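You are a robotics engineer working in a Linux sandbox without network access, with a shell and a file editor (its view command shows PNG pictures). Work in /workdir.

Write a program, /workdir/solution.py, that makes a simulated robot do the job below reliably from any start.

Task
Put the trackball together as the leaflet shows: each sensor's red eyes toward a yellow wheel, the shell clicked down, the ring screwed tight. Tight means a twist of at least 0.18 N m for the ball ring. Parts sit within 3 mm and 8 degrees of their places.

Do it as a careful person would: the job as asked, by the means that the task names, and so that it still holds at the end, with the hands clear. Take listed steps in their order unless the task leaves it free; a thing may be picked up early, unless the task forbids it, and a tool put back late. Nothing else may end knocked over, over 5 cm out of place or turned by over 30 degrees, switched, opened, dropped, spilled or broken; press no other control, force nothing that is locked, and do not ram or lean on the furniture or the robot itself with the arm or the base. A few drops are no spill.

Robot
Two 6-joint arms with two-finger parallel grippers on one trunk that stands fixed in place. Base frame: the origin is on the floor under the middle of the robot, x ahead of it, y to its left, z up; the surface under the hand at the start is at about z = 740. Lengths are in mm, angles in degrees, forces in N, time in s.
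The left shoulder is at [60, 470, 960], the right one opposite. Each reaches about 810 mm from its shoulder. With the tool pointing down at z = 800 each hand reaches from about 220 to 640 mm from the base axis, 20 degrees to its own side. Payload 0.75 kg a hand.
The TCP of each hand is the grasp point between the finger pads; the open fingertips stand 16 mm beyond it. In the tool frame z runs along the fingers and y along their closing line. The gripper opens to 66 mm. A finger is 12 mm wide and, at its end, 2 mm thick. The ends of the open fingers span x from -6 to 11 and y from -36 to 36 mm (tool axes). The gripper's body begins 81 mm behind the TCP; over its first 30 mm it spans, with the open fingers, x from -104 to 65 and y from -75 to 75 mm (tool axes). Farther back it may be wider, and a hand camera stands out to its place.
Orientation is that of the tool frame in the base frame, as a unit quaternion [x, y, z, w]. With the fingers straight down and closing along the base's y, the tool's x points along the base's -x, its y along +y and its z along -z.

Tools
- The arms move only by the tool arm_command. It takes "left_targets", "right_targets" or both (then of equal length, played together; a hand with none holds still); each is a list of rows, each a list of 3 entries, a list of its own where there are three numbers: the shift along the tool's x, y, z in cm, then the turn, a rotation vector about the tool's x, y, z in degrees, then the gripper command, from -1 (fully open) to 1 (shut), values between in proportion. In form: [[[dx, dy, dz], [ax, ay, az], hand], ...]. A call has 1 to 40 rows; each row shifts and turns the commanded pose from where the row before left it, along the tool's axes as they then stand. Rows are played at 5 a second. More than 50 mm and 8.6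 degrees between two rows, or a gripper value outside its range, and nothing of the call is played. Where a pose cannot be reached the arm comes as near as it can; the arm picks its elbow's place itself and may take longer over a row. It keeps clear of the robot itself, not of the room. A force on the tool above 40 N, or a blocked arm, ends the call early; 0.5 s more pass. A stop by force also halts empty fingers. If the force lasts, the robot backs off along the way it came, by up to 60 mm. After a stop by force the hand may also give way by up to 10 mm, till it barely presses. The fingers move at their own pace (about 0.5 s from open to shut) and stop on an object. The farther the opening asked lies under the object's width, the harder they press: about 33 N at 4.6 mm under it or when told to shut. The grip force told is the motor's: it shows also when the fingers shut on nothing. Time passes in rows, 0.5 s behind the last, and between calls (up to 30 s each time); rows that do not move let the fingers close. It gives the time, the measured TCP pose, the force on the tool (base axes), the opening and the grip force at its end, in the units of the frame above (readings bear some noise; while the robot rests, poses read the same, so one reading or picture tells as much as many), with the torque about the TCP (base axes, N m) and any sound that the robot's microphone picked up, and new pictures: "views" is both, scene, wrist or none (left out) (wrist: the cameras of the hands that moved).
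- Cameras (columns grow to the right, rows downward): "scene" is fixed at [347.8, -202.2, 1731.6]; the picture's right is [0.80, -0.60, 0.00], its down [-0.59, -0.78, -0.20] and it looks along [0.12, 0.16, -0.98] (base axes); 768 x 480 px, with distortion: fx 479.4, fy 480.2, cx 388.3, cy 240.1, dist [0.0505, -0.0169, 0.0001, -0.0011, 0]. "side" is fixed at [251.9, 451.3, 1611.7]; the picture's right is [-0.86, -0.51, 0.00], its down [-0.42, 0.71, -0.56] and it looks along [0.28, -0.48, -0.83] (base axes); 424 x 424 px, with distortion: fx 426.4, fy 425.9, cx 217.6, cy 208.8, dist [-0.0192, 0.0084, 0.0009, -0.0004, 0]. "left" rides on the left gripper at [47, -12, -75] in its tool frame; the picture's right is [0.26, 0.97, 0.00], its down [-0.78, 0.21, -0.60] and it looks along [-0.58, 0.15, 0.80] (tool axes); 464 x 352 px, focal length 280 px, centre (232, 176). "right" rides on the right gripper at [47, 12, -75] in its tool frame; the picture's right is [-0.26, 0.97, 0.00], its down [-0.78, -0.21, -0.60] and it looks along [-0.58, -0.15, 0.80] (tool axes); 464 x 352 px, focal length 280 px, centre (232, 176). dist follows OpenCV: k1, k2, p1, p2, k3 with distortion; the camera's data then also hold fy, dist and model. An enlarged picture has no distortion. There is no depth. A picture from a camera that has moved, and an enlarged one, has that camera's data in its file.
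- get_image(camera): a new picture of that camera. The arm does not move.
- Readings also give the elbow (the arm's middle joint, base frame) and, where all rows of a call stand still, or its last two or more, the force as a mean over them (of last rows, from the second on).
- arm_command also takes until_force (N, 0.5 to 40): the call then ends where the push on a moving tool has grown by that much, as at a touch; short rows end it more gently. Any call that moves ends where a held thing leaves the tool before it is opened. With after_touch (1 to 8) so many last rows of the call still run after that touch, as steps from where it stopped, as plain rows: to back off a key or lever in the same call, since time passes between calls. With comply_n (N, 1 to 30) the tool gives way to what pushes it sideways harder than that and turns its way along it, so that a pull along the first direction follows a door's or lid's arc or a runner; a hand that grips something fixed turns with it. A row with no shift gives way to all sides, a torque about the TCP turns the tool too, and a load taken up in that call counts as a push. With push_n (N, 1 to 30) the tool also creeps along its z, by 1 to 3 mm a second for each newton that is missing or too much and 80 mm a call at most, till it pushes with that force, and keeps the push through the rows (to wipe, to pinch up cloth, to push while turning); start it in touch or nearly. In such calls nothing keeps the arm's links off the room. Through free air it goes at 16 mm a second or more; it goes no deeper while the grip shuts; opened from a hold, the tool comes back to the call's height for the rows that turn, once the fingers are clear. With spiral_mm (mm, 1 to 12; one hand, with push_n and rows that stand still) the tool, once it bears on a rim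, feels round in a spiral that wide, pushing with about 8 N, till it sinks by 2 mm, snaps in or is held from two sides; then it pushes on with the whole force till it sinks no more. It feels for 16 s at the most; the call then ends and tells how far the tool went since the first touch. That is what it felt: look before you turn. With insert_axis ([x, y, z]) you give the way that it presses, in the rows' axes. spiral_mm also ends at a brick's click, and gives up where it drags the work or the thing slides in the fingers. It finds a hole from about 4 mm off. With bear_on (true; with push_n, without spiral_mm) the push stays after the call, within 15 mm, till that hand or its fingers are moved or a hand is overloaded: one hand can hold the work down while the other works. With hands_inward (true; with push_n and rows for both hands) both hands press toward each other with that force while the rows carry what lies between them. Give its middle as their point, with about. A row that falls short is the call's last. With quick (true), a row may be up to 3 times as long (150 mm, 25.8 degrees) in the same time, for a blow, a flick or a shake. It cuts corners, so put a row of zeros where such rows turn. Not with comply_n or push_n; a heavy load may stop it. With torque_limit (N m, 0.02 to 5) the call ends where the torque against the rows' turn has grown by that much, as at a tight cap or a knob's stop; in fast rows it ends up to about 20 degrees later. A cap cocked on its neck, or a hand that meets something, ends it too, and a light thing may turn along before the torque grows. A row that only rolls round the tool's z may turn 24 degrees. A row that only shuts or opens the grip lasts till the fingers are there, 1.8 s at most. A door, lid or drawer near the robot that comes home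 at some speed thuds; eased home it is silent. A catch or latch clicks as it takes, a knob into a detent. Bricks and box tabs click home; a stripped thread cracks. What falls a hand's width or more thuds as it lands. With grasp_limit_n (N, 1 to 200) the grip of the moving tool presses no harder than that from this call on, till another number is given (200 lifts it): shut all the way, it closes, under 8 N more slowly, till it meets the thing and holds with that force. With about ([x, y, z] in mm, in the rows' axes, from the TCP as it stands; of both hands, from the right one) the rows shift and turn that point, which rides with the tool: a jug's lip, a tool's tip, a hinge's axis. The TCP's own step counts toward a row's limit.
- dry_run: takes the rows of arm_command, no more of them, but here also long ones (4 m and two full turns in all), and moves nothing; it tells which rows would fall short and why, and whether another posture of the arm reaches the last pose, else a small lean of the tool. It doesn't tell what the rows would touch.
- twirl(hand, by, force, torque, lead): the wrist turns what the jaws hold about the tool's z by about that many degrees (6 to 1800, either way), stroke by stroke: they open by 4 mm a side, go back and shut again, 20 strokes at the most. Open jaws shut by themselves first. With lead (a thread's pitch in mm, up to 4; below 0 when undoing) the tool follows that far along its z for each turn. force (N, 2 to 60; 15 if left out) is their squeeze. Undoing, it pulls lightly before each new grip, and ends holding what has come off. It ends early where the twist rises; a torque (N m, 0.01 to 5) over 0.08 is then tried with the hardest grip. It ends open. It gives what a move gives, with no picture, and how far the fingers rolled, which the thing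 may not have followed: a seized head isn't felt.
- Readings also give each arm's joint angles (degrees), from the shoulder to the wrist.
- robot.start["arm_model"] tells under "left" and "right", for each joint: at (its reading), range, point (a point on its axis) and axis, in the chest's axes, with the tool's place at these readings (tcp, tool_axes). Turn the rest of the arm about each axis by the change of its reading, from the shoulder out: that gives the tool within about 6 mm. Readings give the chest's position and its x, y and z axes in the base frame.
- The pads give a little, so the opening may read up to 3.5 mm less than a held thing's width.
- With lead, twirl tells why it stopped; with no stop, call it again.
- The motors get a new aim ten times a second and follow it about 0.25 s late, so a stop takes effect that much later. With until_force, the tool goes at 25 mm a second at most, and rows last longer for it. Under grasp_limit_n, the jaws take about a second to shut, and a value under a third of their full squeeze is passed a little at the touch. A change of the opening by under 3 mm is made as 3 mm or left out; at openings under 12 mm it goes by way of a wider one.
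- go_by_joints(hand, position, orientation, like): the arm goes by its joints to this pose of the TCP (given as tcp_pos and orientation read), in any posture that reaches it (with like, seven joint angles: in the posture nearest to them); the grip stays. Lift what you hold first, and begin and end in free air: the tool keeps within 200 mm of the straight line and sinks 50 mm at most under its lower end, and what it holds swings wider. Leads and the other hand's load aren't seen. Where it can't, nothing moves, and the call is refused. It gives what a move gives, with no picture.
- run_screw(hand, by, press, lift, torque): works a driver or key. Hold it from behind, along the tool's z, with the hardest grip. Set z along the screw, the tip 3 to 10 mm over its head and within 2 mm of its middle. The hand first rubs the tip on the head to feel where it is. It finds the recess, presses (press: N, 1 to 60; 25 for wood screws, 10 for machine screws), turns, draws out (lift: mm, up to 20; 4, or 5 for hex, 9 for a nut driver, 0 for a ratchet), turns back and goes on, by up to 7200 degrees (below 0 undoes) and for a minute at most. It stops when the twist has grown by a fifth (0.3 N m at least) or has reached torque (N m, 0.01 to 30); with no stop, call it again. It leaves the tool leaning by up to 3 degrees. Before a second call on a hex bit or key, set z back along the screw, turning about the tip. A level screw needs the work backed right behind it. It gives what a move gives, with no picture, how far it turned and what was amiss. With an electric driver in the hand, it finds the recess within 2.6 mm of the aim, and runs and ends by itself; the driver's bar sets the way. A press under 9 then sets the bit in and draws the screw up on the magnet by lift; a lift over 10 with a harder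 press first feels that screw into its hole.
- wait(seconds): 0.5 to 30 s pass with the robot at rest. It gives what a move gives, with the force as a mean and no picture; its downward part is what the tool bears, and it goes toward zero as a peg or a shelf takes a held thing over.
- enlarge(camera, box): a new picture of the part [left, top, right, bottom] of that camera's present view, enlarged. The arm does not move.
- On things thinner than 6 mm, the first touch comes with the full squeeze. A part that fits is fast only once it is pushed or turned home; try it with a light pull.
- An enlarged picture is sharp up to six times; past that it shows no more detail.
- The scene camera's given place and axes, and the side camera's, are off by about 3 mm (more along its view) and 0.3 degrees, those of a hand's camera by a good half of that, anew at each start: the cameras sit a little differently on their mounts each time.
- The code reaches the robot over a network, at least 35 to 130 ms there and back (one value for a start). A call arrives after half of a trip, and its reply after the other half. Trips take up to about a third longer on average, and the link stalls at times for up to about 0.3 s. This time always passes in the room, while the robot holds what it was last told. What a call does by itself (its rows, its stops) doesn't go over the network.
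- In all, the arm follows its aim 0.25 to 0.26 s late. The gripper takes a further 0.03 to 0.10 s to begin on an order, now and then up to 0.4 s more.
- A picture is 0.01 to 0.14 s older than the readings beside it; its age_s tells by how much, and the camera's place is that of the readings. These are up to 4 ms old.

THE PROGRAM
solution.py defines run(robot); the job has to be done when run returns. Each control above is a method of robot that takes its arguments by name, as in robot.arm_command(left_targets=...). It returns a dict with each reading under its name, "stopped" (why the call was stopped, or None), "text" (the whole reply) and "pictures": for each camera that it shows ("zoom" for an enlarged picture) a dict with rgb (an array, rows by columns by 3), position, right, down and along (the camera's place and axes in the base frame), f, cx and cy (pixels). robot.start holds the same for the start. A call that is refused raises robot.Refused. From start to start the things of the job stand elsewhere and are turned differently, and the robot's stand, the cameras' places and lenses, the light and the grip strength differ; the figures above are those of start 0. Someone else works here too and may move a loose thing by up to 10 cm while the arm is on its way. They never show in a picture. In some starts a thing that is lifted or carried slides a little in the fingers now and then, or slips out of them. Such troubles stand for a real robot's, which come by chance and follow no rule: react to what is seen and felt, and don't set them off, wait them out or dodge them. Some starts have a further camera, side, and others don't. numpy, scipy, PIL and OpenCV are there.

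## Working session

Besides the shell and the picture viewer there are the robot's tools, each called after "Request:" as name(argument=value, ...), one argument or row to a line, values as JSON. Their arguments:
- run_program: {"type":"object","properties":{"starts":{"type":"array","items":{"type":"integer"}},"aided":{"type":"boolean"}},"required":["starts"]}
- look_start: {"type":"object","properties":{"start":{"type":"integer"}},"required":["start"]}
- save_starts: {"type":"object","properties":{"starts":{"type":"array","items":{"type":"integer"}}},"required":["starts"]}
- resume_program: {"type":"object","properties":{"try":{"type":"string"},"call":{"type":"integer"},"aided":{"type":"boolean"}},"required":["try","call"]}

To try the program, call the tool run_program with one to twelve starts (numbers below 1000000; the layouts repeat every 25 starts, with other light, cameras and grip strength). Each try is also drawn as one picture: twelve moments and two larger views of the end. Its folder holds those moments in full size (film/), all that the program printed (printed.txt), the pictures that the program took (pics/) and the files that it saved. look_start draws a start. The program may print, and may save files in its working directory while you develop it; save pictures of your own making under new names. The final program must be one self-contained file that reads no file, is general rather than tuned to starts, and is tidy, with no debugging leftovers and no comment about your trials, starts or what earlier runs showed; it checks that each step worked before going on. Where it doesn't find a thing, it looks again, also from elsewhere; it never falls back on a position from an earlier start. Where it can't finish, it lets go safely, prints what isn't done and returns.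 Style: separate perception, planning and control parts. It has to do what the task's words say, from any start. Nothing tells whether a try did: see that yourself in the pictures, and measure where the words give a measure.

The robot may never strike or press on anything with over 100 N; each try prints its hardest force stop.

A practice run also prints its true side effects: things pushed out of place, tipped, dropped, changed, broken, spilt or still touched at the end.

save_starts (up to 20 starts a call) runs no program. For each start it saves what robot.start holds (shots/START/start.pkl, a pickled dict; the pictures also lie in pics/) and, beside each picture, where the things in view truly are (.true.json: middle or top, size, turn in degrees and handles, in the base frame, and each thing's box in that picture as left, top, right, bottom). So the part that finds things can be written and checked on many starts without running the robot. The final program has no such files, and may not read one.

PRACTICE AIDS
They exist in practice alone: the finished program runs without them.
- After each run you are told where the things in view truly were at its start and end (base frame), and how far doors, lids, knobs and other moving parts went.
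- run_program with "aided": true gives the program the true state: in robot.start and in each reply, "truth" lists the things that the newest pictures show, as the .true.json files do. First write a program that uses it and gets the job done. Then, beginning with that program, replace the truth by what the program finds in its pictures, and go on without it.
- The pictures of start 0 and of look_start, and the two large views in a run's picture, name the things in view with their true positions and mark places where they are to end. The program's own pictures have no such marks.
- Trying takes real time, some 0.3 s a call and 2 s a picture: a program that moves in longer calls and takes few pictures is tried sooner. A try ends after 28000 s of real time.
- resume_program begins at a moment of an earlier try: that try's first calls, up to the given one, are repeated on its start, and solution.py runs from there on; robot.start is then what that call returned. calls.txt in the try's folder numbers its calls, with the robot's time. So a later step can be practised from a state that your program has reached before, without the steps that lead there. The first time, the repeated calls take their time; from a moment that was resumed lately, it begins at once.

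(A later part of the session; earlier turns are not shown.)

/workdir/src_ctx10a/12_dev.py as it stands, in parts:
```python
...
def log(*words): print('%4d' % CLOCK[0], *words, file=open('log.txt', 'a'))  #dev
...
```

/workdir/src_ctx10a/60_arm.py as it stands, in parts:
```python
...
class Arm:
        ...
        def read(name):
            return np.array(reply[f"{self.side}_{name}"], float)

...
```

View /workdir/runs/046_start116/film.png

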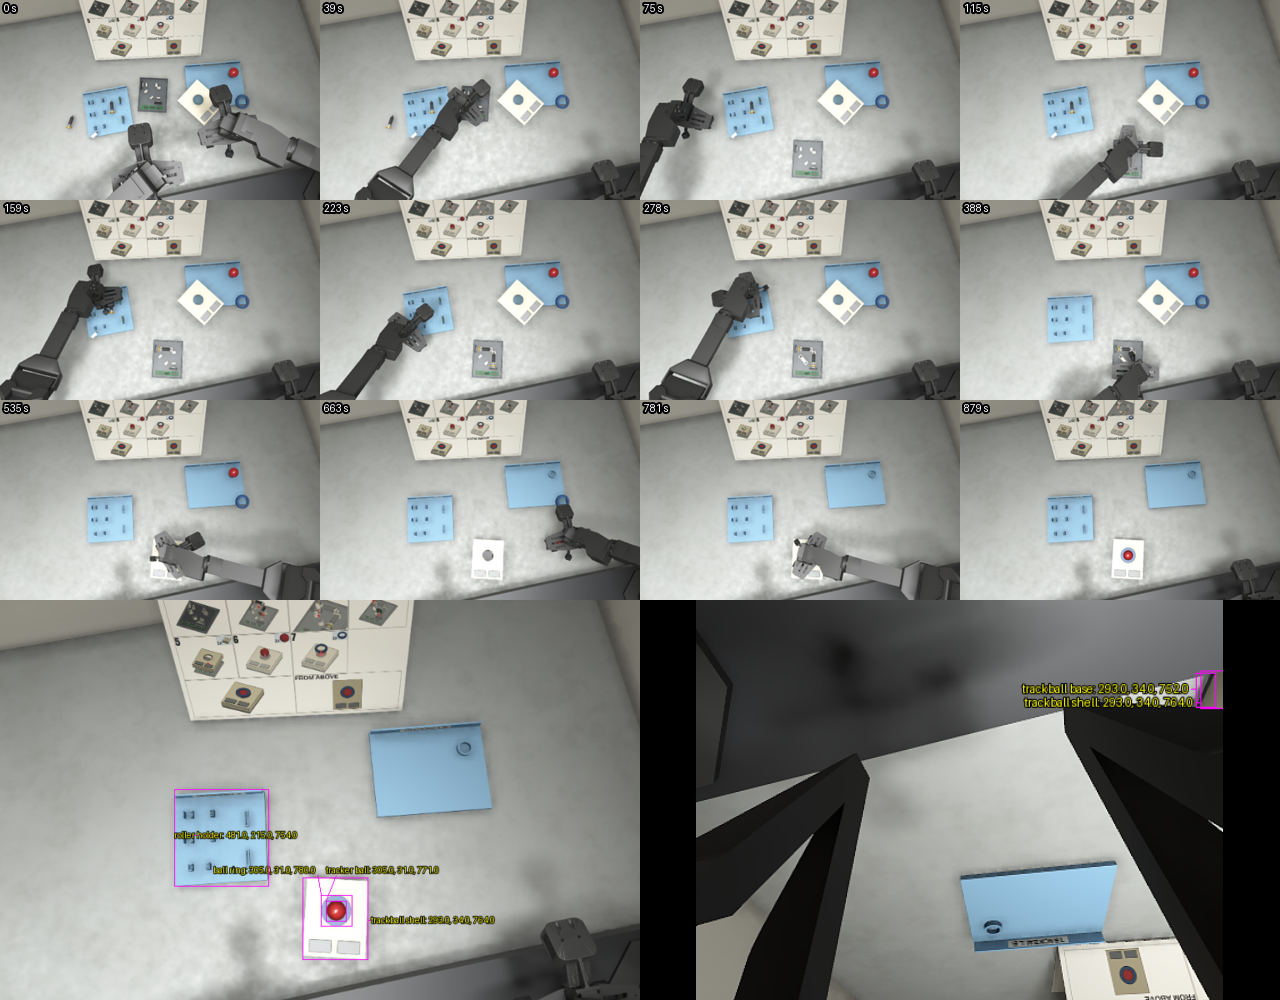

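```bash
cd /workdir && export OMP_NUM_THREADS=1 OPENBLAS_NUM_THREADS=1; cat > tj3.py <<'EOF'
import sys,glob,re
for d in sorted(glob.glob('/workdir/runs/%s*'%sys.argv[1]),key=lambda d:int(d.split('start')[1])):
    L=open(d+'/log.txt').read().splitlines(); on=False
    for i,l in enumerate(L):
        if ' pick ' in l: on='pick sensor' in l; o=d[-3:]+' '+l.split('left')[-1].split('cost')[0]+l.split('tilt')[-1]; last=''
        if not on: continue
        if 'sink' in l: last=l[l.index('['):]
        if '   at (' in l: o+=' at'+l[l.index('('):].split('|')[0]+last
        if 'lifted' in l: o+=l[l.index('lifted')+6:]
        if 'see#' in l and 'r5' in l: print(o,l[l.index('('):]); on=False
EOF
python tj3.py 046; sed -n '/339 pick sensor/,/356 seat/p' runs/046_start116/log.txt; sed -n 60,152p src/20_shapes.py
```

```text
102  [522.1 171.8 763.4 | -2.8 -0.0 yaw -93.4]  3 at(0.85 -0.09 0.13 [ 1.4 -0.6  1.6] [-0.8   0.56 -1.38] [-1.1  1.4 -5.1] (-1.04 -0.11 1.47 | -1.2 4.5 0.7)
102  [447.4 176.7 762.7 | -2.5 0.3 yaw -93.7]  3 at(0.04 0.25 -0.06 [-0.1  0.1  3. ] [-0.55 -0.21 -0.82] [ 0.1 -1.1 -4.7] (-0.73 -0.10 0.31 | -0.7 0.7 0.3)
103  [479.1 166.8 761.8 | -3.0 0.9 yaw -88.8]  3 at(1.25 -2.13 -0.19 [-5.3  2.5  2.4] [-0.44 -0.32 -1.26] [ 1.2 -0.7 -3.7] (1.16 0.28 -0.01 | 1.5 -1.2 -0.0)
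103  [552.0 168.8 763.4 | -4.0 0.5 yaw -89.4]  7 at(0.18 1.47 -0.33 [ 0.  -0.2  2. ] [-0.6  -0.2  -1.68] [ 0.3 -0.2 -4.4] (-0.87 -0.35 -0.12 | -2.0 0.8 0.7)
106  [479.4 173.3 761.8 | -1.4 0.7 yaw -89.1]  2 at(0.20 -0.38 0.19 [0.2 0.  2.9] [ 0.29 -0.12 -1.31] [ 0.5  0.  -4.6] (-0.06 -0.13 0.79 | -0.4 1.0 -0.6)
106  [551.8 177.1 760.8 | -4.2 0.3 yaw -89.5]  7 at(-0.11 1.85 1.11 [-4.5  3.1  1.7] [-0.13 -0.26 -1.6 ] [ 2.2 -1.7 -3.7] (-0.05 -0.16 3.79 | 1.2 4.2 1.1)
108  [458.8 111.8 761.8 | -3.2 0.1 yaw -81.8]  3 at(0.43 0.40 0.53 [-1.   1.3  2.6] [-0.05  0.79 -2.08] [ 0.3  0.1 -4.8] (0.00 0.08 1.10 | 0.3 0.5 -0.0)
108  [532.8 121.3 763.0 | -2.8 0.3 yaw -81.7]  11 at(-0.36 3.56 1.35 [-10.3   8.2   1.9] [-1.82  0.58 -3.44] [ 1.1 -1.2 -4.8] (0.45 -0.29 0.56 | -3.7 1.1 -0.1)
112  [477.0 170.3 761.4 | -2.7 0.5 yaw -90.5]  3 at(-0.64 1.34 2.24 [-3.9  2.8  1.3] [ 0.73  0.16 -1.  ] [ 1.  -0.1 -4.8] (0.67 -0.06 2.19 | 0.3 0.1 -0.1)
112  [552.5 169.6 762.5 | -2.4 1.0 yaw -89.7]  6 at(0.05 1.70 -0.38 [-4.1  2.   2.5] [-0.15 -0.19 -3.45] [ 1.  -0.7 -4.4] (0.47 -0.22 -0.89 | -1.5 -1.1 0.2)
113  [473.2 124.0 762.9 | -4.1 0.1 yaw -89.4]  4 at(0.43 0.12 0.20 [1.3 0.1 1.9] [-0.1   0.71 -2.72] [ 1.1 -1.7 -4.7] (-0.13 -0.09 0.66 | -1.3 0.6 0.2)
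113  [547.8 124.9 762.8 | -3.8 0.0 yaw -89.4]  11 at(-0.35 2.59 -0.03 [-6.4  5.1  2.1] [ 0.47 -0.95  0.53] [-2.   0.9 -3.2] (0.41 -0.41 -0.53 | -4.0 -0.1 0.2)
114  [486.6 168.8 762.2 | -3.0 0.4 yaw -88.6]  3 at(1.42 -1.41 1.15 [-3.1  2.   2.3] [ 0.57 -0.14 -2.52] [ 1.3 -0.5 -4. ] (1.15 0.24 1.52 | 1.1 -2.0 -0.8)
114  [561.1 171.3 763.9 | -3.9 0.7 yaw -89.1]  7 at(0.37 1.52 0.18 [-5.   1.9  2.1] [-0.32  0.2  -1.55] [ 0.7  0.  -3.9] (-1.12 -0.17 3.03 | -0.9 2.7 0.5)
115  [502.4 168.3 762.0 | -4.1 0.7 yaw -91.5]  4 at(0.26 0.04 0.74 [0.9 0.2 3.4] [ 0.06  0.41 -1.83] [-0.7  0.9 -4.3] (-0.28 -0.19 1.04 | -1.7 0.2 -0.7)
115  [575.8 166.3 763.8 | -3.9 0.5 yaw -91.8]  11 at(-0.71 4.43 0.95 [-10.4   6.4   2.6] [-0.85  0.45 -2.23] [-1.8  0.  -4.2] (0.47 -0.39 0.03 | -3.8 0.8 -0.5)
116  [542.4 161.4 762.6 | -1.9 -0.1 yaw -91.1]  5 at(-0.51 2.61 2.77 [-9.4  5.7  2.1] [ 2.58 -2.86  0.49] [ 5.4 -3.6 -4. ] (0.45 0.03 3.32 | 1.0 0.8 0.6)
116  [466.3 164.7 762.8 | -3.6 -0.0 yaw -91.2]  4 at(-0.74 1.62 0.18 [-3.   2.1  2.3] [-2.36  1.67 -5.19] [ 2.  -0.8 -7.3] (0.18 -0.05 0.90 | -0.8 0.6 -0.3)
117  [500.9 166.1 763.8 | -3.7 0.5 yaw -90.0]  4 at(0.10 -0.07 1.41 [0.  0.6 3.3] [ 0.3   0.07 -1.67] [ 0.  -0.6 -4.9] (-0.30 -0.14 2.53 | -1.8 4.5 0.2)
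117  [426.6 166.5 762.4 | -4.8 0.0 yaw -90.1]  5 at(0.86 0.09 -0.50 [ 0.1 -0.6  1.5] [ 0.69 -1.34  0.48] [ 1.2 -0.4 -3.8] (-1.10 -0.07 0.62 | -1.0 4.8 0.2)
120  [500.8 170.5 761.1 | -0.4 1.3 yaw -93.6]  1 at(0.40 0.24 1.20 [-0.9  1.6  3.2] [ 0.64  0.3  -1.95] [ 0.5  0.6 -4.2] (-0.51 -0.22 1.52 | -0.5 1.1 0.5)
120  [575.6 166.2 761.4 | -2.2 0.2 yaw -93.3]  8 at(-0.54 2.17 -0.32 [-7.9  4.3  2.1] [-0.26  0.77 -2.75] [ 0.7 -0.6 -4.8] (0.72 -0.15 1.33 | -0.2 2.7 0.5)
 339 pick sensor left [466.3 164.7 762.8 | -3.6 -0.0 yaw -91.2] cost 2 w 24.0 36 prog 1 tilt 4
 341   see#41 sensor r6 s0.68 l0.82 /7 n301 (0.03 0.47 0.41 | 0.3 1.0 -0.2)
 346    settled 2 (-0.02 0.22 0.24 | 0.1 0.3 0.2)
 347       sink (-1.32 1.39 -9.30 | 0.0 0.2 0.2) lag 0.6 [-0.9  1.   2.2]
 349       sink (-1.62 2.19 -2.55 | -0.4 -0.0 0.2) lag -2.1 [-7.3  6.   1.8]
 350       sink (-0.81 1.52 -1.89 | -0.2 0.1 0.2) lag -0.1 [-2.   0.3  2.4]
 351       sink (-0.74 1.62 0.18 | -0.2 0.1 0.1) lag -0.3 [-3.   2.1  2.3]
 351    at (-0.74 1.62 0.18 | -0.2 0.1 0.1)
 353    width 22.8
 356    lifted [-2.36  1.67 -5.19] [ 2.  -0.8 -7.3]
 356   see#42 sensor r5 s0.68 l0.79 /9 n307 (0.18 -0.05 0.90 | -0.8 0.6 -0.3)
 356 seat sensor left
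# Places in the base's frame: its origin is on the table, the circuit board with the switches lies toward -y.
NECK = 12.5
ENCODER_SEATS = [flat(-13.1, 34.55, 20, 0), flat(21.93, -0.48, 20, 90)]
IDLER_SEAT = flat(-15.6, -2.98, 20, -45)
SENSOR_SEATS = [seat @ pose((-32.62, 0, 0)) for seat in ENCODER_SEATS]
SHELL_SEAT = pose((0, 0, 8))
BALL_SEAT = pose((0, NECK, 31))
RING_SEAT = pose((0, NECK, 38))
RING_TRAVEL = 3.0


def base_solids():
    plate = [(*corner, z) for inset, z in ((2.6, 0), (0, 2.6), (0, 6.75), (1.2, 7.95)) for corner in spots(SIDES, SIDES) * (55 - inset, 67.4 - inset)]
    solids = [Solid(plate, GREY, "outline")]
    for s in SIDES:
        solids.append(prism(1, (-63.1, 63.1), [(s * 49.55, 7.95), (s * 51.85, 7.95), (s * 49.55, 13.75)], GREY))
        solids.append(prism(0, (-50.8, 50.8), [(s * 62.08, 7.95), (s * 64.15, 7.95), (s * 62.08, 13.75)], GREY))
        solids.append(block((s * 18.5, s * 31.45), (-53.35, -47.5), (9.6, 15.85), BLACK))
        solids.append(block((s * 23.4, s * 26.55), (-51.5, -49.35), (15.85, 17.2), RED))
    solids += [block((-42, 42), (-58.4, -42.45), (7.95, 9.6), GREEN), block((-9, 9), (-53.6, -47.25), (9.6, 12.6), BLACK)]
    for seat in ENCODER_SEATS:
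        solids += placed(encoder_cradles(-12.05, 0, WHITE), seat)
    for seat in SENSOR_SEATS:
        solids += placed(slot((0.85, 12.15), (3.82, 15.12), (-12.05, -4.07), 1.11, BLACK), seat)
    return solids + placed(idler_cradles(-12.05, 0, WHITE), IDLER_SEAT)


def shell_solids():
    solids = placed(tube(19.7, 22.8, (24.4, 32.2), CREAM) + tube(21, 31, (25, 27.1), CREAM, 12, None), pose((0, NECK, 0)))
    for s in SIDES:
        solids.append(block((s * 5.35, s * 45), (-60.35, -39), (27.1, 30.05), BUTTON))
        solids += [block((s * 21, s * 55), (-67.5, 67.5), (25, 27.1), CREAM), block((-21, 21), (NECK + s * 21, s * 67.5), (25, 27.1), CREAM)]
        solids += [block((s * 52.5, s * 55), (-67.5, 67.5), (0, 25), CREAM), block((-52.5, 52.5), (s * 65, s * 67.5), (0, 25), CREAM)]
    return solids


def holder_solids(half_width):
    return [block((-half_width, half_width), (-85, 85), (0, 10), SKY), block((-half_width, half_width), (81, 85), (10, 28), SKY)]


SENSOR_STANDS = [pose((50.5, 31.8, 22)), pose((50.5, -42.5, 22))]


def roller_holder_solids():
    solids = holder_solids(85) + placed(idler_cradles(10, 23, SLATE), pose((-38.6, -54.6, 0)))
    for y in (44.7, -2.4):
        solids += placed(encoder_cradles(10, 23, SLATE), pose((-38.6, y, 0)))
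    for stand in SENSOR_STANDS:
        solids += placed(slot((0.85, 12.15), (4.1, 15.6), (-12, -4.9), 0.95, SLATE), stand)
    return solids


def rod(span, radius, bevel, colour):
    rings = [(span[0], radius - bevel), (span[0] + bevel, radius), (span[1] - bevel, radius), (span[1], radius - bevel)]
    return Solid([(x, *point) for x, size in rings for point in circle(size, 32)], colour, "outline")


def sensor_solids():
    """The board with its solder pads on both faces, and the block with the two eyes, which look along x."""
    def dot(x, height, middle, radius, colour):
        return Solid([(x, *point) for point in circle(radius, 8) + middle] + [(x + height, *middle)], colour)

    pads = [(-6.18, 7.51), (-4.44, 5.74), (4.1, 7.27), (-1.57, 2.6), (8.66, 2.55), (-8.62, -1.45), (-9.25, -4.55),
            (4.28, -3.32), (-0.53, -6.08), (-2.88, -7.5), (1.75, -7.43), (5.97, -8.74), (9.5, -5.15)]
    solids = [block((-0.8, 0.8), (-12, 12), (-12, 12), GREEN), block((0.8, 4.6), (-5.9, 5.9), (5.05, 11.3), BLACK)]
    solids += [dot(4.6, 0.4, (s * 3.0, 7.8), 2.05, RED) for s in SIDES]
    return solids + [dot(s * 0.8, s * 0.02, pad, 0.59, TAN) for s in SIDES for pad in pads]


BASE = Shape(base_solids(), 0.7)
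ENCODER = Shape([rod((-26, 26), 3.04, 0.8, STEEL), rod((-9.4, 19), 6, 0.75, RUBBER), prism(0, (-22.52, -19.86), circle(10.02, 40), YELLOW)], 0.4)
IDLER = Shape([rod((-17.5, 17.5), 3, 0.8, STEEL), rod((-11.1, 11.1), 6.07, 0.8, STEEL)], 0.4)
SENSOR, BARE_SENSOR = Shape(sensor_solids(), 0.4), Shape(sensor_solids()[:2])
SHELL = Shape(shell_solids(), 0.8)
BALL = Shape([Solid([(*p, 19.05 * np.sin(a)) for a in np.radians(np.arange(-84, 85, 12)) for p in circle(19.05 * np.cos(a), 30)], RED)], 1.0)
RING = Shape(tube(17.33, 26, (6, 10), BLUE, 48) + tube(23, 26.6, (0, 8.3), BLUE, 24, None), 0.5)
ROLLER_HOLDER = Shape(roller_holder_solids(), 1.0)
SHELL_HOLDER = Shape(holder_solids(110) + placed(tube(10.5, 14.5, (10, 16), SKY, 16), pose((72, 35, 0))), 1.5)
LEAFLET = Shape([prism(0, (-210, 210), [(0, 0), (0, 4), (186, 265), (193, 265), (193, 0)], WHITE)], 4.0)
DECK = Shape([block((-200, 170), (-650, 650), (0, 815), INK, None)])


class Thing:
    def __init__(self, shape, frame):
        self.shape, self.frame = shape, frame

    @property
    def body(self):
        return self.shape, self.frame

    @property
    def place(self):
        return self.frame[:3, 3]
```

```bash
cd /workdir; cat exp_sink.py; cat an_sink.py; cat mk.py; ls runs | tail -30
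```

```text
def settle2(a, target, within, way, feed):
    deep = a.chain.inverse(shifted(target, way * 12), a.joints) - a.chain.inverse(target, a.joints)
    ways = np.clip(deep / 0.08, -1, 1)
    for attempt in range(12):
        over = shifted(target, -way * 2.5)
        first = a.line(a.hand, over, 3.0)
        second = a.line(over, target, 3.0)
        here, aims = a.joints, []
        readings = np.array(first) - a.zero_error
        w = np.clip(np.diff(np.r_[[here], readings], axis=0) * len(first) / 0.06, -1, 1)
        aims += [a.aim_for(j, x) for j, x in zip([here, *readings], [w[0], *w])]
        aims += [aims[-1], a.aim_for(readings[-1], ways)] + [a.aim_for(j - a.zero_error, ways) for j in second]
        a.sag_spread += (AIM_SCATTER / 3) ** 2 * 0.2
        a.play(aims + aims[-1:])
        short = second[-1] - a.zero_error - a.joints
        moved = (np.abs(second[-1] - first[-1]) > 0.06) | (np.abs(w[-1]) > 0.9)
        gain = moved * a.sag_spread / (a.sag_spread + AIM_SCATTER ** 2)
        a.sag += gain * np.clip(short, -1, 1); a.sag_spread *= 1 - gain
        miss = np.abs(a.hand[:3, 3] - target[:3, 3])
        if max(*miss[:2], miss[2] - 1.0) < within * (1 + max(0, attempt - 4) / 4):
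            return attempt + 1
    return 13

def run(robot):
    global log
    rec=[]; cnt=[0]
    def log(*w):
        if 'settled' in w[0]: cnt[0]=w[1]
    rng=np.random.default_rng(1)
    arms=[Arm(robot,'left'),Arm(robot,'right')]
    for a in arms: a.go_home()
    for a in arms:
      for pi,(x,y,lean) in enumerate([(295,35,0),(300,-10,0),(460,170,0),(550,140,20),(585,240,20),(400,250,0)]):
        for rep in range(4):
          for mode in (0,1,2):
            spin=rng.uniform(-80,80)
            p=np.array([x+rng.uniform(-15,15),a.sign*y+rng.uniform(-15,15),830])
            across=unit(np.cross(p-a.chain.points[1],Z))
            goal=a.chain.leaning(pose(p,turn(across*lean)@turn(Z*spin)@DOWN))
            try:
                a.travel(shifted(goal,np.r_[rng.normal(size=2)*8,40]))
                a.travel(shifted(goal,np.r_[rng.normal(size=2)*1,19]))
                t=shifted(goal,Z*12)
                try:
                    if mode==0: a.settle(t,0.6); n=cnt[0]
                    else: n=settle2(a,t,0.6,-Z,False)
                except Setback: n=13
                E=[(a.hand-goal)[:3,3]]; J=[a.joints]
                for k in range(3):
                    e=(a.hand-goal)[:3,3]*[1,1,0]
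                    a.nudge(-Z*4-(0.7*e if mode==2 else 0)); E.append((a.hand-goal)[:3,3]); J.append(a.joints)
                rec.append((a.side,pi,mode,n,np.array(E),unit((p-a.chain.points[1])*[1,1,0]),np.array(J)))
            except Setback as s: pass
        pickle.dump(rec,open('exp.pkl','wb'))
      a.park()
import pickle,numpy as np,sys
np.set_printoptions(suppress=True,precision=2,linewidth=200)
R=pickle.load(open(sys.argv[1]+'/exp.pkl','rb')); print(len(R))
for grp,ps in (('near',(0,1,5)),('far',(2,3,4))):
  for m in sorted({r[2] for r in R}):
    S=[r for r in R if r[2]==m and r[1] in ps]
    rad=np.array([r[4]@r[5] for r in S]); tan=np.array([r[4]@np.cross([0,0,1],r[5]) for r in S]); z=np.array([r[4][:,2] for r in S])
    print(grp,m,'n',np.mean([r[3] for r in S]).round(1),'rad mean',rad.mean(0),'rms',np.sqrt((rad**2).mean(0)),'tan rms',np.sqrt((tan**2).mean(0)),'z',z.mean(0),'max',np.abs(rad).max().round(1))
for p in range(6):
    S=[r for r in R if r[1]==p and r[2]<2]
    print(p,np.array([r[4]@r[5] for r in S]).mean(0),np.array([r[4]@r[5] for r in S]).std(0),np.diff(np.array([r[6] for r in S]),axis=1).mean(0)[:,[1,2,4]].ravel())
# python mk.py exp.py : library + experiment -> solution.py
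import sys,glob
src=''.join(open(f).read()+'\n\n' for f in sorted(glob.glob('/workdir/src/*.py')))
open('/workdir/solution.py','w').write(src+open(sys.argv[1]).read())
039_start110
040_start1
041_start100
041_start103
041_start105
041_start107
041_start108
041_start111
041_start113
041_start117
041_start118
041_start119
041_start122
041_start126
042_start0
043_start0
044_start113
045_start107
046_start102
046_start103
046_start106
046_start108
046_start112
046_start113
046_start114
046_start115
046_start116
046_start117
046_start120
046_start126
```

```bash
cd /workdir && grep -v "sink\|base \[" runs/046_start113/log.txt | awk '$1<=260' | cut -c1-150 | grep -v "see#\|survey"; grep -v "sink\|base \[" runs/046_start106/log.txt | awk '$1<=130' | cut -c1-150| grep -v "see#\|survey"; grep -B4 -A4 "ring is not where" runs/046_start117/log.txt | cut -c1-250; grep -B5 -A4 "is not where" runs/046_start102/log.txt | cut -c1-250
```

```text
   2 mount left 0.87 (3.04 -0.82 -4.81 | 0.1 0.0 -0.1)
   9 mount right 0.82 (-2.75 -0.04 1.19 | -0.1 -0.2 0.1)
  29 pick base right [578.5 -21.3 740.1 | -0.2 -0.0 yaw -25.1] cost 50 w 7.65 20.65 prog 0.6 tilt 30
  40    settled 4 (0.57 -0.43 -0.36 | 0.0 0.0 0.0)
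  46    at (-0.32 -0.24 0.57 | 0.0 -0.1 0.1)
  47    width 7.3
  49       haul [-0.31  1.36  1.18] [-0.02  0.11  0.  ] [19.1  6.  -2. ] 7.3
  51       haul [0.59 1.17 1.09] [0.02 0.2  0.  ] [16.9  4.9 -1.6] 7.3
  53       haul [ 4.84 -2.47  1.27] [0.41 0.01 0.  ] [14.   4.1 -0.7] 7.3
  54       haul [1.17 0.57 1.4 ] [0.5  0.05 0.  ] [14.3  6.3 -0.4] 7.3
  56       haul [0.44 0.86 1.25] [0.54 0.12 0.  ] [14.4  4.9  0.4] 7.3
  58       haul [0.77 1.07 1.3 ] [0.6 0.2 0. ] [12.6  4.1  0.1] 7.3
  60 Setback: the right arm was stopped in row 6 (right hand): the held thing left the tool; the commanded pose is now the measured one.
  96 pick base right [470.5 -9.8 740.0 | -0.0 0.0 yaw -31.8] cost 10 w 7.65 20.65 prog 1.0 tilt 10
 105    settled 3 (-0.35 -0.30 1.09 | -0.0 -0.2 -0.0)
 109    at (-0.59 -0.59 -0.06 | 0.0 -0.2 -0.2)
 111    width 7.3
 113       haul [4.82 0.41 2.25] [0.39 0.03 0.  ] [16.3  8.8 -1.2] 7.6
 114 Setback: the right arm was stopped in row 5 (right hand): the held thing left the tool; the commanded pose is now the measured one.
 152 pick base right [450.4 -9.6 740.0 | -0.0 0.0 yaw -28.8] cost 10 w 7.65 20.65 prog 1.0 tilt 10
 171    settled 8 (-0.25 -0.69 0.68 | 0.1 -0.1 0.1)
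 177    at (-0.41 -1.05 -0.16 | 0.3 -0.0 0.0)
 178    width 7.3
 180       haul [ 7.89 -1.75  2.57] [ 0.63 -0.14  0.  ] [13.4  5.3 -1.1] 7.6
 181       haul [ 6.21 -1.15  3.07] [ 1.13 -0.23  0.  ] [14.7  6.6 -3.5] 7.6
 183 Setback: the right arm was stopped in row 5 (right hand): the held thing left the tool; the commanded pose is now the measured one.
 219 pick base left [412.5 -2.0 740.2 | -0.0 -0.0 yaw -26.5] cost 1 w 7.65 20.65 prog 1.0 tilt 0
 226    settled 2 (0.78 -0.33 0.06 | 0.1 0.1 0.0)
 231    at (0.44 -1.06 0.14 | 0.2 -0.1 0.0)
 233    width 7.3
 235       haul [10.29  2.69 -0.15] [0.82 0.22 0.  ] [14.8 -8.4 -2.4] 7.3
 236       haul [ 1.46 -2.48 -0.05] [0.94 0.02 0.  ] [ 10.5 -13.7  -3.4] 7.6
 238       haul [ 5.01  2.79 -0.19] [1.34 0.24 0.  ] [14.2 -7.5 -2.5] 7.3
 239       haul [ 1.24 -0.96 -0.19] [1.44 0.16 0.  ] [ 11.5 -11.   -2.3] 7.3
 241       haul [ 1.03  0.56 -0.11] [1.52 0.21 0.  ] [12.3 -8.2 -2.9] 7.3
 242       haul [-0.3  -0.54 -0.18] [1.5  0.16 0.  ] [12.2 -7.7 -2.6] 7.3
 244       haul [ 1.35 -0.25  0.03] [1.61 0.14 0.  ] [11.  -7.9 -4.2] 7.3
 246       haul [ 1.8  -0.5  -0.08] [1.75 0.1  0.  ] [10.  -8.6 -3.3] 7.3
   3 mount left 0.82 (1.01 0.44 -1.82 | -0.1 -0.1 -0.0)
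   7 mount right 0.86 (1.58 1.40 -1.03 | -0.1 -0.0 0.1)
  24 pick base left [462.5 33.4 740.0 | 0.0 0.0 yaw 111.2] cost 15 w 7.65 20.65 prog 1.0 tilt 10
  35    settled 4 (0.59 -0.08 0.37 | 0.0 0.1 -0.0)
  41    at (0.19 -0.32 -0.46 | 0.1 -0.1 0.1)
  42    width 7.6
  44       haul [6.15 1.12 1.41] [0.49 0.09 0.  ] [16.  -7.  -1.7] 7.6
  46       haul [5.23 0.51 1.91] [0.91 0.13 0.  ] [15.4 -8.1 -2.4] 7.6
  47       haul [ 4.28 -0.52  3.05] [1.25 0.09 0.  ] [14.1 -6.9 -3.7] 6.5
  49       haul [5.1  0.28 2.98] [1.66 0.11 0.  ] [14.1 -7.9 -5. ] 5.8
  51       haul [ 2.17 -0.64  3.18] [1.83 0.06 0.  ] [12.7 -7.7 -4.4] 5.8
  52       haul [ 1.81 -0.39  3.21] [1.98 0.03 0.  ] [13.3 -7.  -4.9] 5.8
  54       haul [ 1.08 -1.02  3.32] [ 2.07 -0.05  0.  ] [11.7 -6.2 -5.8] 5.4
  56       haul [ 1.53 -0.62  3.34] [ 2.19 -0.1   0.  ] [10.4 -5.6 -5.8] 5.4
  58       haul [ 1.39 -0.69  3.13] [ 2.3  -0.16  0.  ] [11.1 -6.2 -6.7] 5.4
  59 Setback: the left arm was stopped in row 3 (left hand): the held thing left the tool; the commanded pose is now the measured one.
  90 pick encoder roller left [519.4 264.5 763.5 | -0.2 0.0 yaw -90.2] cost 0 w 12.0 24 prog 1 tilt 0
  94    settled 1 (0.26 0.48 0.36 | -0.0 -0.2 0.3)
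  99    at (0.13 0.60 0.19 | -0.0 -0.2 0.2)
 101    width 10.4
 104    lifted [-0.11 -0.2  -2.23] [ 2.  -0.7 -4.8]
 104 seat encoder roller left
 606   see#74 shell holder r16 s0.86 l1.00 /3 n377 (-2.69 -0.46 -1.84 | 3.0 0.8 0.7)
 606   see#75 ring r18 s0.83 l1.00 /5 n193 (0.66 2.69 1.37 | 0.0 0.3 -2.6)
 606 pick ring right [416.4 -273.6 751.5 | -0.3 0.0 yaw -5.7] cost 0 w 53.2 66 prog 1 tilt 0
 608   see#76 ring r6 s0.17 l1.00 /3 n37 (5.19 4.03 0.75 | 3.1 3.7 -0.8)
 608 Setback: the ring is not where it was.
 617 survey scene shell(302 35 748;137)2.8 leaflet(617 -7 740;-90)1.9 roller h(468 216 740;-89)1.7 shell ho(461 -210 740;-93)7.6 ring(503 -229 750;9)2.1 ring(491 -285 749;6)0.6 sensor(428 163 762;90)0.6 sensor(501 164 762;90)0.6
 627   see#77 shell r30 s0.90 l1.00 /4 n233 (-2.87 -3.08 1.29 | 1.0 -0.3 -0.9)
 627    base [306.0 39.3 740.1 | 0.0 0.1 yaw 137.0] [ 0.48 -0.13 -0.05 -0.63 -0.3  -0.14]
 635   see#78 shell holder r16 s0.87 l0.99 /3 n334 (-2.95 3.08 -2.79 | 0.1 -0.4 -0.0)
   3 mount left 0.87 (1.02 -0.04 -1.41 | 0.0 -0.2 -0.2)
   8 mount right 0.88 (1.99 1.35 -5.23 | -0.1 -0.1 -0.0)
  10 survey scene shell(481 -132 748;-27)4.5 base(464 34 740;-87)2.4 base(363 28 741;93)0.4 leaflet(689 -91 740;-88)2.1 roller h(489 225 740;-93)1.9 shell ho(515 -195 739;-90)2.8 ball(552 -268 769;-2)2.5 ring(481 -301 750;-2)2.1 encoder (492 342 749;
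  23   see#1 base r30 s0.25 l0.95 /6 n117 (-2.50 -4.26 -8.01 | 3.3 3.9 -12.0)
  23 Setback: the base is not where it was.
  32 survey scene shell(481 -132 748;-27)4.5 base(558 27 740;-89)2.4 base(456 25 741;90)0.4 leaflet(689 -91 740;-88)2.1 roller h(489 224 740;-93)1.9 shell ho(515 -195 739;-90)2.8 ball(553 -267 769;-0)2.5 ring(481 -301 748;19)2.0 encoder (492 342 749;
  44   see#2 base r30 s0.84 l0.93 /6 n378 (3.83 4.62 -0.69 | -2.2 -2.4 2.0)
  44    base [563.5 25.3 740.3 | 0.0 -0.2 yaw -89.5] [ 0.73 -0.24  0.35 -2.87 -0.02 -0.79]
  44 pick base left [563.5 25.3 740.3 | 0.0 -0.2 yaw -89.5] cost 48 w 7.65 20.65 prog 0.6 tilt 24
```

```bash
cd /workdir && cat > tb.py <<'EOF'
import sys,glob,re,os
for d in sorted(glob.glob('/workdir/runs/04[16]*')+glob.glob('/workdir/runs/03[89]*')):
    L=open(d+('/log.txt' if os.path.exists(d+'/log.txt') else '/printed.txt')).read().splitlines(); on=False
    for i,l in enumerate(L+['0 pick end']):
        if ' pick ' in l:
            if on: print(o,n,w,res)
            on='pick base' in l; o=d[-12:]+' '+' '.join(l.split()[3:6])+l[l.find(' yaw'):]; n=0; res=''; w=0
        if not on: continue
        if 'haul' in l: n+=1; w=l.split()[-1]
        if 'Setback' in l: res+=' | '+l[-70:-45]
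EOF
python tb.py
```

```text
s/038_start2 left [470.8 28.3 yaw -87.1] cost 11 w 7.65 20.65 prog 1.0 tilt 10 11 7.5  | 
039_start101 left [492.8 46.7 yaw -99.7] cost 11 w 7.65 20.65 prog 1.0 tilt 10 12 7.4 
039_start104 right [491.7 -30.5 yaw -99.3] cost 25 w 30.2 39.2 prog 1.0 tilt 0 12 30.2 
039_start109 left [560.4 23.4 yaw -101.6] cost 48 w 7.65 20.65 prog 0.6 tilt 24 9 7.4 
039_start109 left [395.4 13.2 yaw -102.0] cost 0 w 12.7 25.7 prog 1.0 tilt 0 7 12.6 
039_start110 left [576.0 25.6 yaw -34.9] cost 78 w 30.2 43.2 prog 0.6 tilt 18 0 0  | 
039_start110 left [575.2 25.3 yaw -35.1] cost 80 w 12.7 25.7 prog 1.0 tilt 30 16 12.5 
041_start100 left [446.7 9.8 yaw 161.5] cost 14 w 12.7 25.7 prog 1.0 tilt 10 9 12.6 
041_start103 left [504.8 29.7 yaw -94.5] cost 20 w 40.2 53.2 prog 1.0 tilt 10 0 0  | 
041_start103 left [567.5 2.6 yaw -94.2] cost 52 w 7.65 20.65 prog 0.6 tilt 30 10 7.5 
041_start103 left [397.1 28.6 yaw -93.8] cost 0 w 12.7 25.7 prog 1.0 tilt 0 7 12.6 
041_start105 left [486.9 7.4 yaw 8.9] cost 25 w 12.7 25.7 prog 1.0 tilt 18 1 12.8  |  held thing left the tool
041_start105 right [466.8 15.5 yaw 4.6] cost 19 w 7.65 20.65 prog 1.0 tilt 18 10 7.5 
041_start107 left [559.2 -18.6 yaw -98.4] cost 74 w 7.65 20.65 prog 0.35 tilt 36 5 7.6 
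041_start107 right [460.9 -22.1 yaw -98.5] cost 16 w 30.2 39.2 prog 1.0 tilt 0 11 30.2 
041_start108 right [494.8 -25.9 yaw 87.0] cost 14 w 12.7 25.7 prog 1.0 tilt 10 11 12.6 
041_start111 left [511.1 28.1 yaw -106.2] cost 24 w 40.2 53.2 prog 1.0 tilt 18 13 39.9 
041_start113 right [578.0 -21.2 yaw -25.2] cost 52 w 7.65 20.65 prog 0.6 tilt 30 7 7.3  |  held thing left the tool
041_start113 right [457.4 -7.7 yaw -31.3] cost 10 w 7.65 20.65 prog 1.0 tilt 10 2 7.6  |  held thing left the tool
041_start113 right [415.7 -6.7 yaw -29.5] cost 0 w 7.65 20.65 prog 1.0 tilt 0 8 7.6 
041_start117 left [512.6 28.0 yaw 139.6] cost 49 w 12.7 25.7 prog 1.0 tilt 36 12 12.5 
041_start118 left [532.8 29.0 yaw -91.1] cost 24 w 7.65 20.65 prog 1.0 tilt 18 14 7.3  | 
041_start119 right [572.2 -21.8 yaw 103.4] cost 64 w 12.7 25.7 prog 1.0 tilt 24 15 12.7 
041_start122 left [513.0 43.4 yaw 117.9] cost 36 w 7.65 20.65 prog 1.0 tilt 18 2 7.4  |  held thing left the tool
041_start122 left [471.9 40.0 yaw 115.3] cost 16 w 7.65 20.65 prog 1.0 tilt 10 9 5.6  |  held thing left the tool
041_start126 left [497.8 52.1 yaw -99.7] cost 11 w 7.65 20.65 prog 1.0 tilt 10 12 7.6 
046_start102 left [563.5 25.3 yaw -89.5] cost 48 w 7.65 20.65 prog 0.6 tilt 24 9 7.5 
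046_start102 left [404.3 21.6 yaw -90.8] cost 0 w 12.7 25.7 prog 1.0 tilt 0 8 12.6 
046_start103 left [505.1 29.5 yaw -94.5] cost 20 w 40.2 53.2 prog 1.0 tilt 10 12 39.8 
046_start106 left [462.5 33.4 yaw 111.2] cost 15 w 7.65 20.65 prog 1.0 tilt 10 9 5.4  |  held thing left the tool
046_start108 right [494.6 -25.8 yaw 86.9] cost 14 w 12.7 25.7 prog 1.0 tilt 10 11 13.0 
046_start112 left [552.3 40.3 yaw 14.0] cost 36 w 7.65 20.65 prog 1.0 tilt 24 14 7.8 
046_start113 right [578.5 -21.3 yaw -25.1] cost 50 w 7.65 20.65 prog 0.6 tilt 30 6 7.3  |  held thing left the tool
046_start113 right [470.5 -9.8 yaw -31.8] cost 10 w 7.65 20.65 prog 1.0 tilt 10 1 7.6  |  held thing left the tool
046_start113 right [450.4 -9.6 yaw -28.8] cost 10 w 7.65 20.65 prog 1.0 tilt 10 2 7.6  |  held thing left the tool
046_start113 left [412.5 -2.0 yaw -26.5] cost 1 w 7.65 20.65 prog 1.0 tilt 0 8 7.3 
046_start114 left [523.8 18.5 yaw -94.4] cost 27 w 7.65 20.65 prog 1.0 tilt 18 13 7.4 
046_start115 left [473.7 26.6 yaw 141.7] cost 25 w 12.7 25.7 prog 1.0 tilt 10 10 12.5 
046_start116 left [544.9 31.4 yaw -104.3] cost 27 w 7.65 20.65 prog 1.0 tilt 18 14 7.4 
046_start117 left [513.0 27.8 yaw 139.6] cost 49 w 12.7 25.7 prog 1.0 tilt 36 12 12.5 
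046_start120 left [435.8 25.0 yaw -170.9] cost 2 w 7.65 20.65 prog 1.0 tilt 0 9 7.5 
046_start126 left [498.0 51.9 yaw -99.7] cost 11 w 7.65 20.65 prog 1.0 tilt 10 12 7.6 
```

```bash
cd /workdir && cat src/10_geometry.py src/00_head.py; sed -n 1,59p src/20_shapes.py
```

```text
# ----------------------------------------------------------------------------- geometry

X, Y, Z = np.eye(3)
DOWN = np.diag([-1.0, 1.0, -1.0])


def unit(v):
    v = np.asarray(v, float)
    return v / np.maximum(np.linalg.norm(v, axis=-1, keepdims=True), 1e-12)


def turn(vector):
    """Rotation matrix of a rotation vector in degrees."""
    return cv2.Rodrigues(np.radians(np.asarray(vector, float)))[0]


def turn_of(rotation):
    """Rotation vector, in degrees, of a rotation matrix."""
    return Rotation.from_matrix(rotation).as_rotvec(degrees=True)


def turn_between(a, b):
    """The shortest rotation that takes direction a to direction b."""
    axis = np.cross(unit(a), unit(b))
    return turn(unit(axis) * np.degrees(np.arctan2(np.linalg.norm(axis), unit(a) @ unit(b))))


def pose(position=(0, 0, 0), rotation=None):
    frame = np.eye(4)
    frame[:3, 3] = position
    if rotation is not None:
        frame[:3, :3] = rotation
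    return frame


def flat(x, y, z, yaw):
    return pose((x, y, z), turn(Z * yaw))


def inv(frame):
    return pose(-frame[:3, :3].T @ frame[:3, 3], frame[:3, :3].T)


def apply(frame, points):
    return np.asarray(points, float) @ frame[:3, :3].T + frame[:3, 3]


def shifted(frame, shift):
    return pose(frame[:3, 3] + shift, frame[:3, :3])


def swivel(point, vector):
    """A turn by a rotation vector about a point."""
    return pose(point, turn(vector)) @ pose(-point)


def blend(a, b, share):
    rotation = a[:3, :3] @ turn(turn_of(a[:3, :3].T @ b[:3, :3]) * share)
    return pose(a[:3, 3] + (b[:3, 3] - a[:3, 3]) * share, rotation)


def gap(a, b):
    """Distance and angle between two poses."""
    return np.linalg.norm(a[:3, 3] - b[:3, 3]), np.linalg.norm(turn_of(a[:3, :3].T @ b[:3, :3]))


def heading(vector):
    return np.degrees(np.arctan2(vector[1], vector[0]))


def angle(a, b):
    return np.degrees(np.arccos(np.clip(unit(a) @ unit(b), -1, 1)))


def wrap(degrees):
    return (degrees + 180) % 360 - 180


def spots(xs, ys):
    return np.array(list(itertools.product(xs, ys)), float)


def grid(xs, ys, z, spacing):
    xs, ys = (np.linspace(a, b, int(abs(b - a) / spacing) + 2) for a, b in (xs, ys))
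    return np.insert(spots(xs, ys), 2, z, axis=1)


class Solid:
    """A convex body of one colour; trace tells which of its edges can be relied on to show: "all", "outline" or None."""

    def __init__(self, corners, colour, trace="all"):
        self.corners = np.asarray(corners, float)
        self.colour = np.asarray(colour, float)
        self.trace = trace
        hull = ConvexHull(self.corners)
        self.planes = hull.equations[np.unique(np.round(hull.equations, 4) + 0.0, axis=0, return_index=True)[1]]
        ends, sides = [], []
        for i, (triangle, others) in enumerate(zip(hull.simplices, hull.neighbors)):
            for k, j in enumerate(others):
                if j > i and hull.equations[i, :3] @ hull.equations[j, :3] < 0.99999:
                    ends.append(self.corners[np.delete(triangle, k)])
                    sides.append(hull.equations[[i, j], :3])
        self.ends, self.sides = np.array(ends), np.array(sides)

    def moved(self, frame):
        return Solid(apply(frame, self.corners), self.colour, self.trace)


def block(xs, ys, zs, colour, trace="all"):
    return Solid(list(itertools.product(xs, ys, zs)), colour, trace)


def prism(axis, span, outline, colour, trace="all"):
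    """An outline, given in the other two coordinates, drawn out along an axis."""
    return Solid([np.insert(np.array(p, float), axis, s) for p in outline for s in span], colour, trace)


def circle(radius, count=32, start=0.0):
    a = np.radians(start) + np.arange(count) * 2 * np.pi / count
    return radius * np.stack([np.cos(a), np.sin(a)], 1)


def tube(inner, outer, zs, colour, count=32, trace="all"):
    a, b = circle(inner, count), circle(outer, count)
    return [prism(2, zs, [a[k - 1], a[k], b[k - 1], b[k]], colour, trace) for k in range(count)]


class Shape:
    """A rigid thing made of solids, with points sampled along its edges."""

    def __init__(self, solids, spacing=1.0):
        self.solids = solids
        self.colours = np.array([s.colour for s in solids])
        self.corners = np.concatenate([s.corners for s in solids])
        self.middles = np.array([(s.corners.max(0) + s.corners.min(0)) / 2 for s in solids])
        self.radii = np.array([np.linalg.norm(s.corners - m, axis=1).max() for s, m in zip(solids, self.middles)])
        points, tangents, sides, smooth = [], [], [], []
        for solid in solids:
            for (a, b), side in zip(solid.ends, solid.sides) if solid.trace else ():
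                count = max(1, int(np.linalg.norm(b - a) / spacing))
                points.append(a + np.outer((np.arange(count) + 0.5) / count, b - a))
                tangents.append(np.tile(unit(b - a), (count, 1)))
                sides.append(np.tile(side, (count, 1, 1)))
                smooth.append(np.full(count, solid.trace == "outline" or side[0] @ side[1] > 0.9))
        if points:
            self.points, self.tangents, self.sides, self.smooth = map(np.concatenate, (points, tangents, sides, smooth))

    def cast(self, eye, rays):
        """Distance, solid (or -1) and face normal that each unit ray from the eye meets first."""
        depth, which, normal = np.full(len(rays), np.inf), np.full(len(rays), -1), np.zeros((len(rays), 3))
        offsets = self.middles - eye
        miss = (offsets ** 2).sum(1) - (rays @ offsets.T) ** 2
        for k, solid in enumerate(self.solids):
            near = np.flatnonzero(miss[:, k] <= self.radii[k] ** 2)
            if not len(near):
                continue
            slope = rays[near] @ solid.planes[:, :3].T
            slope[np.abs(slope) < 1e-9] = 1e-9
            along = -(solid.planes[:, :3] @ eye + solid.planes[:, 3]) / slope
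            entries = np.where(slope < 0, along, -np.inf)
            face, enter = entries.argmax(1), entries.max(1)
            hit = (enter > 0) & (enter < np.where(slope > 0, along, np.inf).min(1)) & (enter < depth[near])
            depth[near[hit]], which[near[hit]], normal[near[hit]] = enter[hit], k, solid.planes[face[hit], :3]
        return depth, which, normal

    def clearance(self, points):
        """A lower bound of each point's distance from the shape; negative inside."""
        return np.min([(points @ s.planes[:, :3].T + s.planes[:, 3]).max(1) for s in self.solids], 0)
"""Assemble the trackball: rollers, sensors, shell, ball and ring, in the leaflet's order."""
import collections
import itertools

import cv2
import numpy as np
from scipy import ndimage
from scipy.spatial import ConvexHull
from scipy.spatial.transform import Rotation
# ----------------------------------------------------------------------------- the shapes of the things

INK, BLACK, RUBBER, GREY, STEEL = (25, 25, 27), (32, 32, 34), (55, 56, 60), (85, 88, 94), (150, 150, 150)
WHITE, CREAM, BUTTON, YELLOW, TAN = (222, 220, 210), (225, 215, 185), (130, 130, 132), (220, 165, 40), (200, 170, 110)
GREEN, RED, BLUE, SKY, SLATE = (35, 115, 60), (190, 45, 42), (45, 75, 135), (120, 170, 205), (75, 110, 145)

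TABLE = 740.0
TIP = pose((2.3, 0.0, 18.0))
SIDES = (-1, 1)


def finger(side, opening):
    inner = opening / 2
    wedge = [(x, side * (inner + y), z) for x, z in ((4.83, 0.0), (-4.83, -0.6)) for y in (-0.05, 1.85)]
    wedge += [(x, side * (inner + y), -80) for x, y in ((21.0, 7.6), (-34.3, 8.2), (20.6, 37.5), (-34.3, 37.5))]
    knuckle = prism(1, (side * (inner + 7), side * (inner + 28)), circle(11.5, 12) + (13.75, -66.6), INK, None)
    return [Solid(wedge, INK), knuckle]


def fingers(opening):
    return Shape(finger(-1, opening) + finger(1, opening))


def cradles(spans, end, floor, axis, colour):
    """Two forks and two end walls for an axle along x."""
    seat, top, solids = axis - 3.1, axis + 3.5, []
    for span in spans:
        solids.append(block(span, (-6.35, 6.35), (floor, seat), colour))
        for s in SIDES:
            prong = [(s * 3.26, seat), (s * 6.35, seat), (s * 6.35, top), (s * 4.53, top), (s * 3.26, top - 2)]
            solids.append(prism(0, span, prong, colour))
    for s in SIDES:
        wall = [(s * end, floor), (s * (end + 2.1), floor), (s * (end + 2.1), top), (s * (end + 1.16), top), (s * end, top - 2.1)]
        solids.append(prism(1, (-6.35, 6.35), wall, colour))
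    return solids


def encoder_cradles(floor, axis, colour):
    return cradles([(-16.1, -10.95), (20.95, 26.55)], 26.5, floor, axis, colour)


def idler_cradles(floor, axis, colour):
    return cradles([(-18.05, -12.45), (12.45, 18.05)], 18.0, floor, axis, colour)


def slot(inner, outer, zs, bevel, colour):
    """A pocket for a board that stands across x; inner and outer are half sizes."""
    solids = []
    for s, axis in itertools.product(SIDES, (0, 1)):
        a, b, reach = s * inner[axis], s * outer[axis], outer[1 - axis]
        outline = [(a, zs[0]), (b, zs[0]), (b, zs[1]), (a + s * bevel, zs[1]), (a, zs[1] - bevel)]
        solids.append(prism(1 - axis, (-reach, reach), outline, colour))
    return solids


def placed(solids, frame):
    return [solid.moved(frame) for solid in solids]
```

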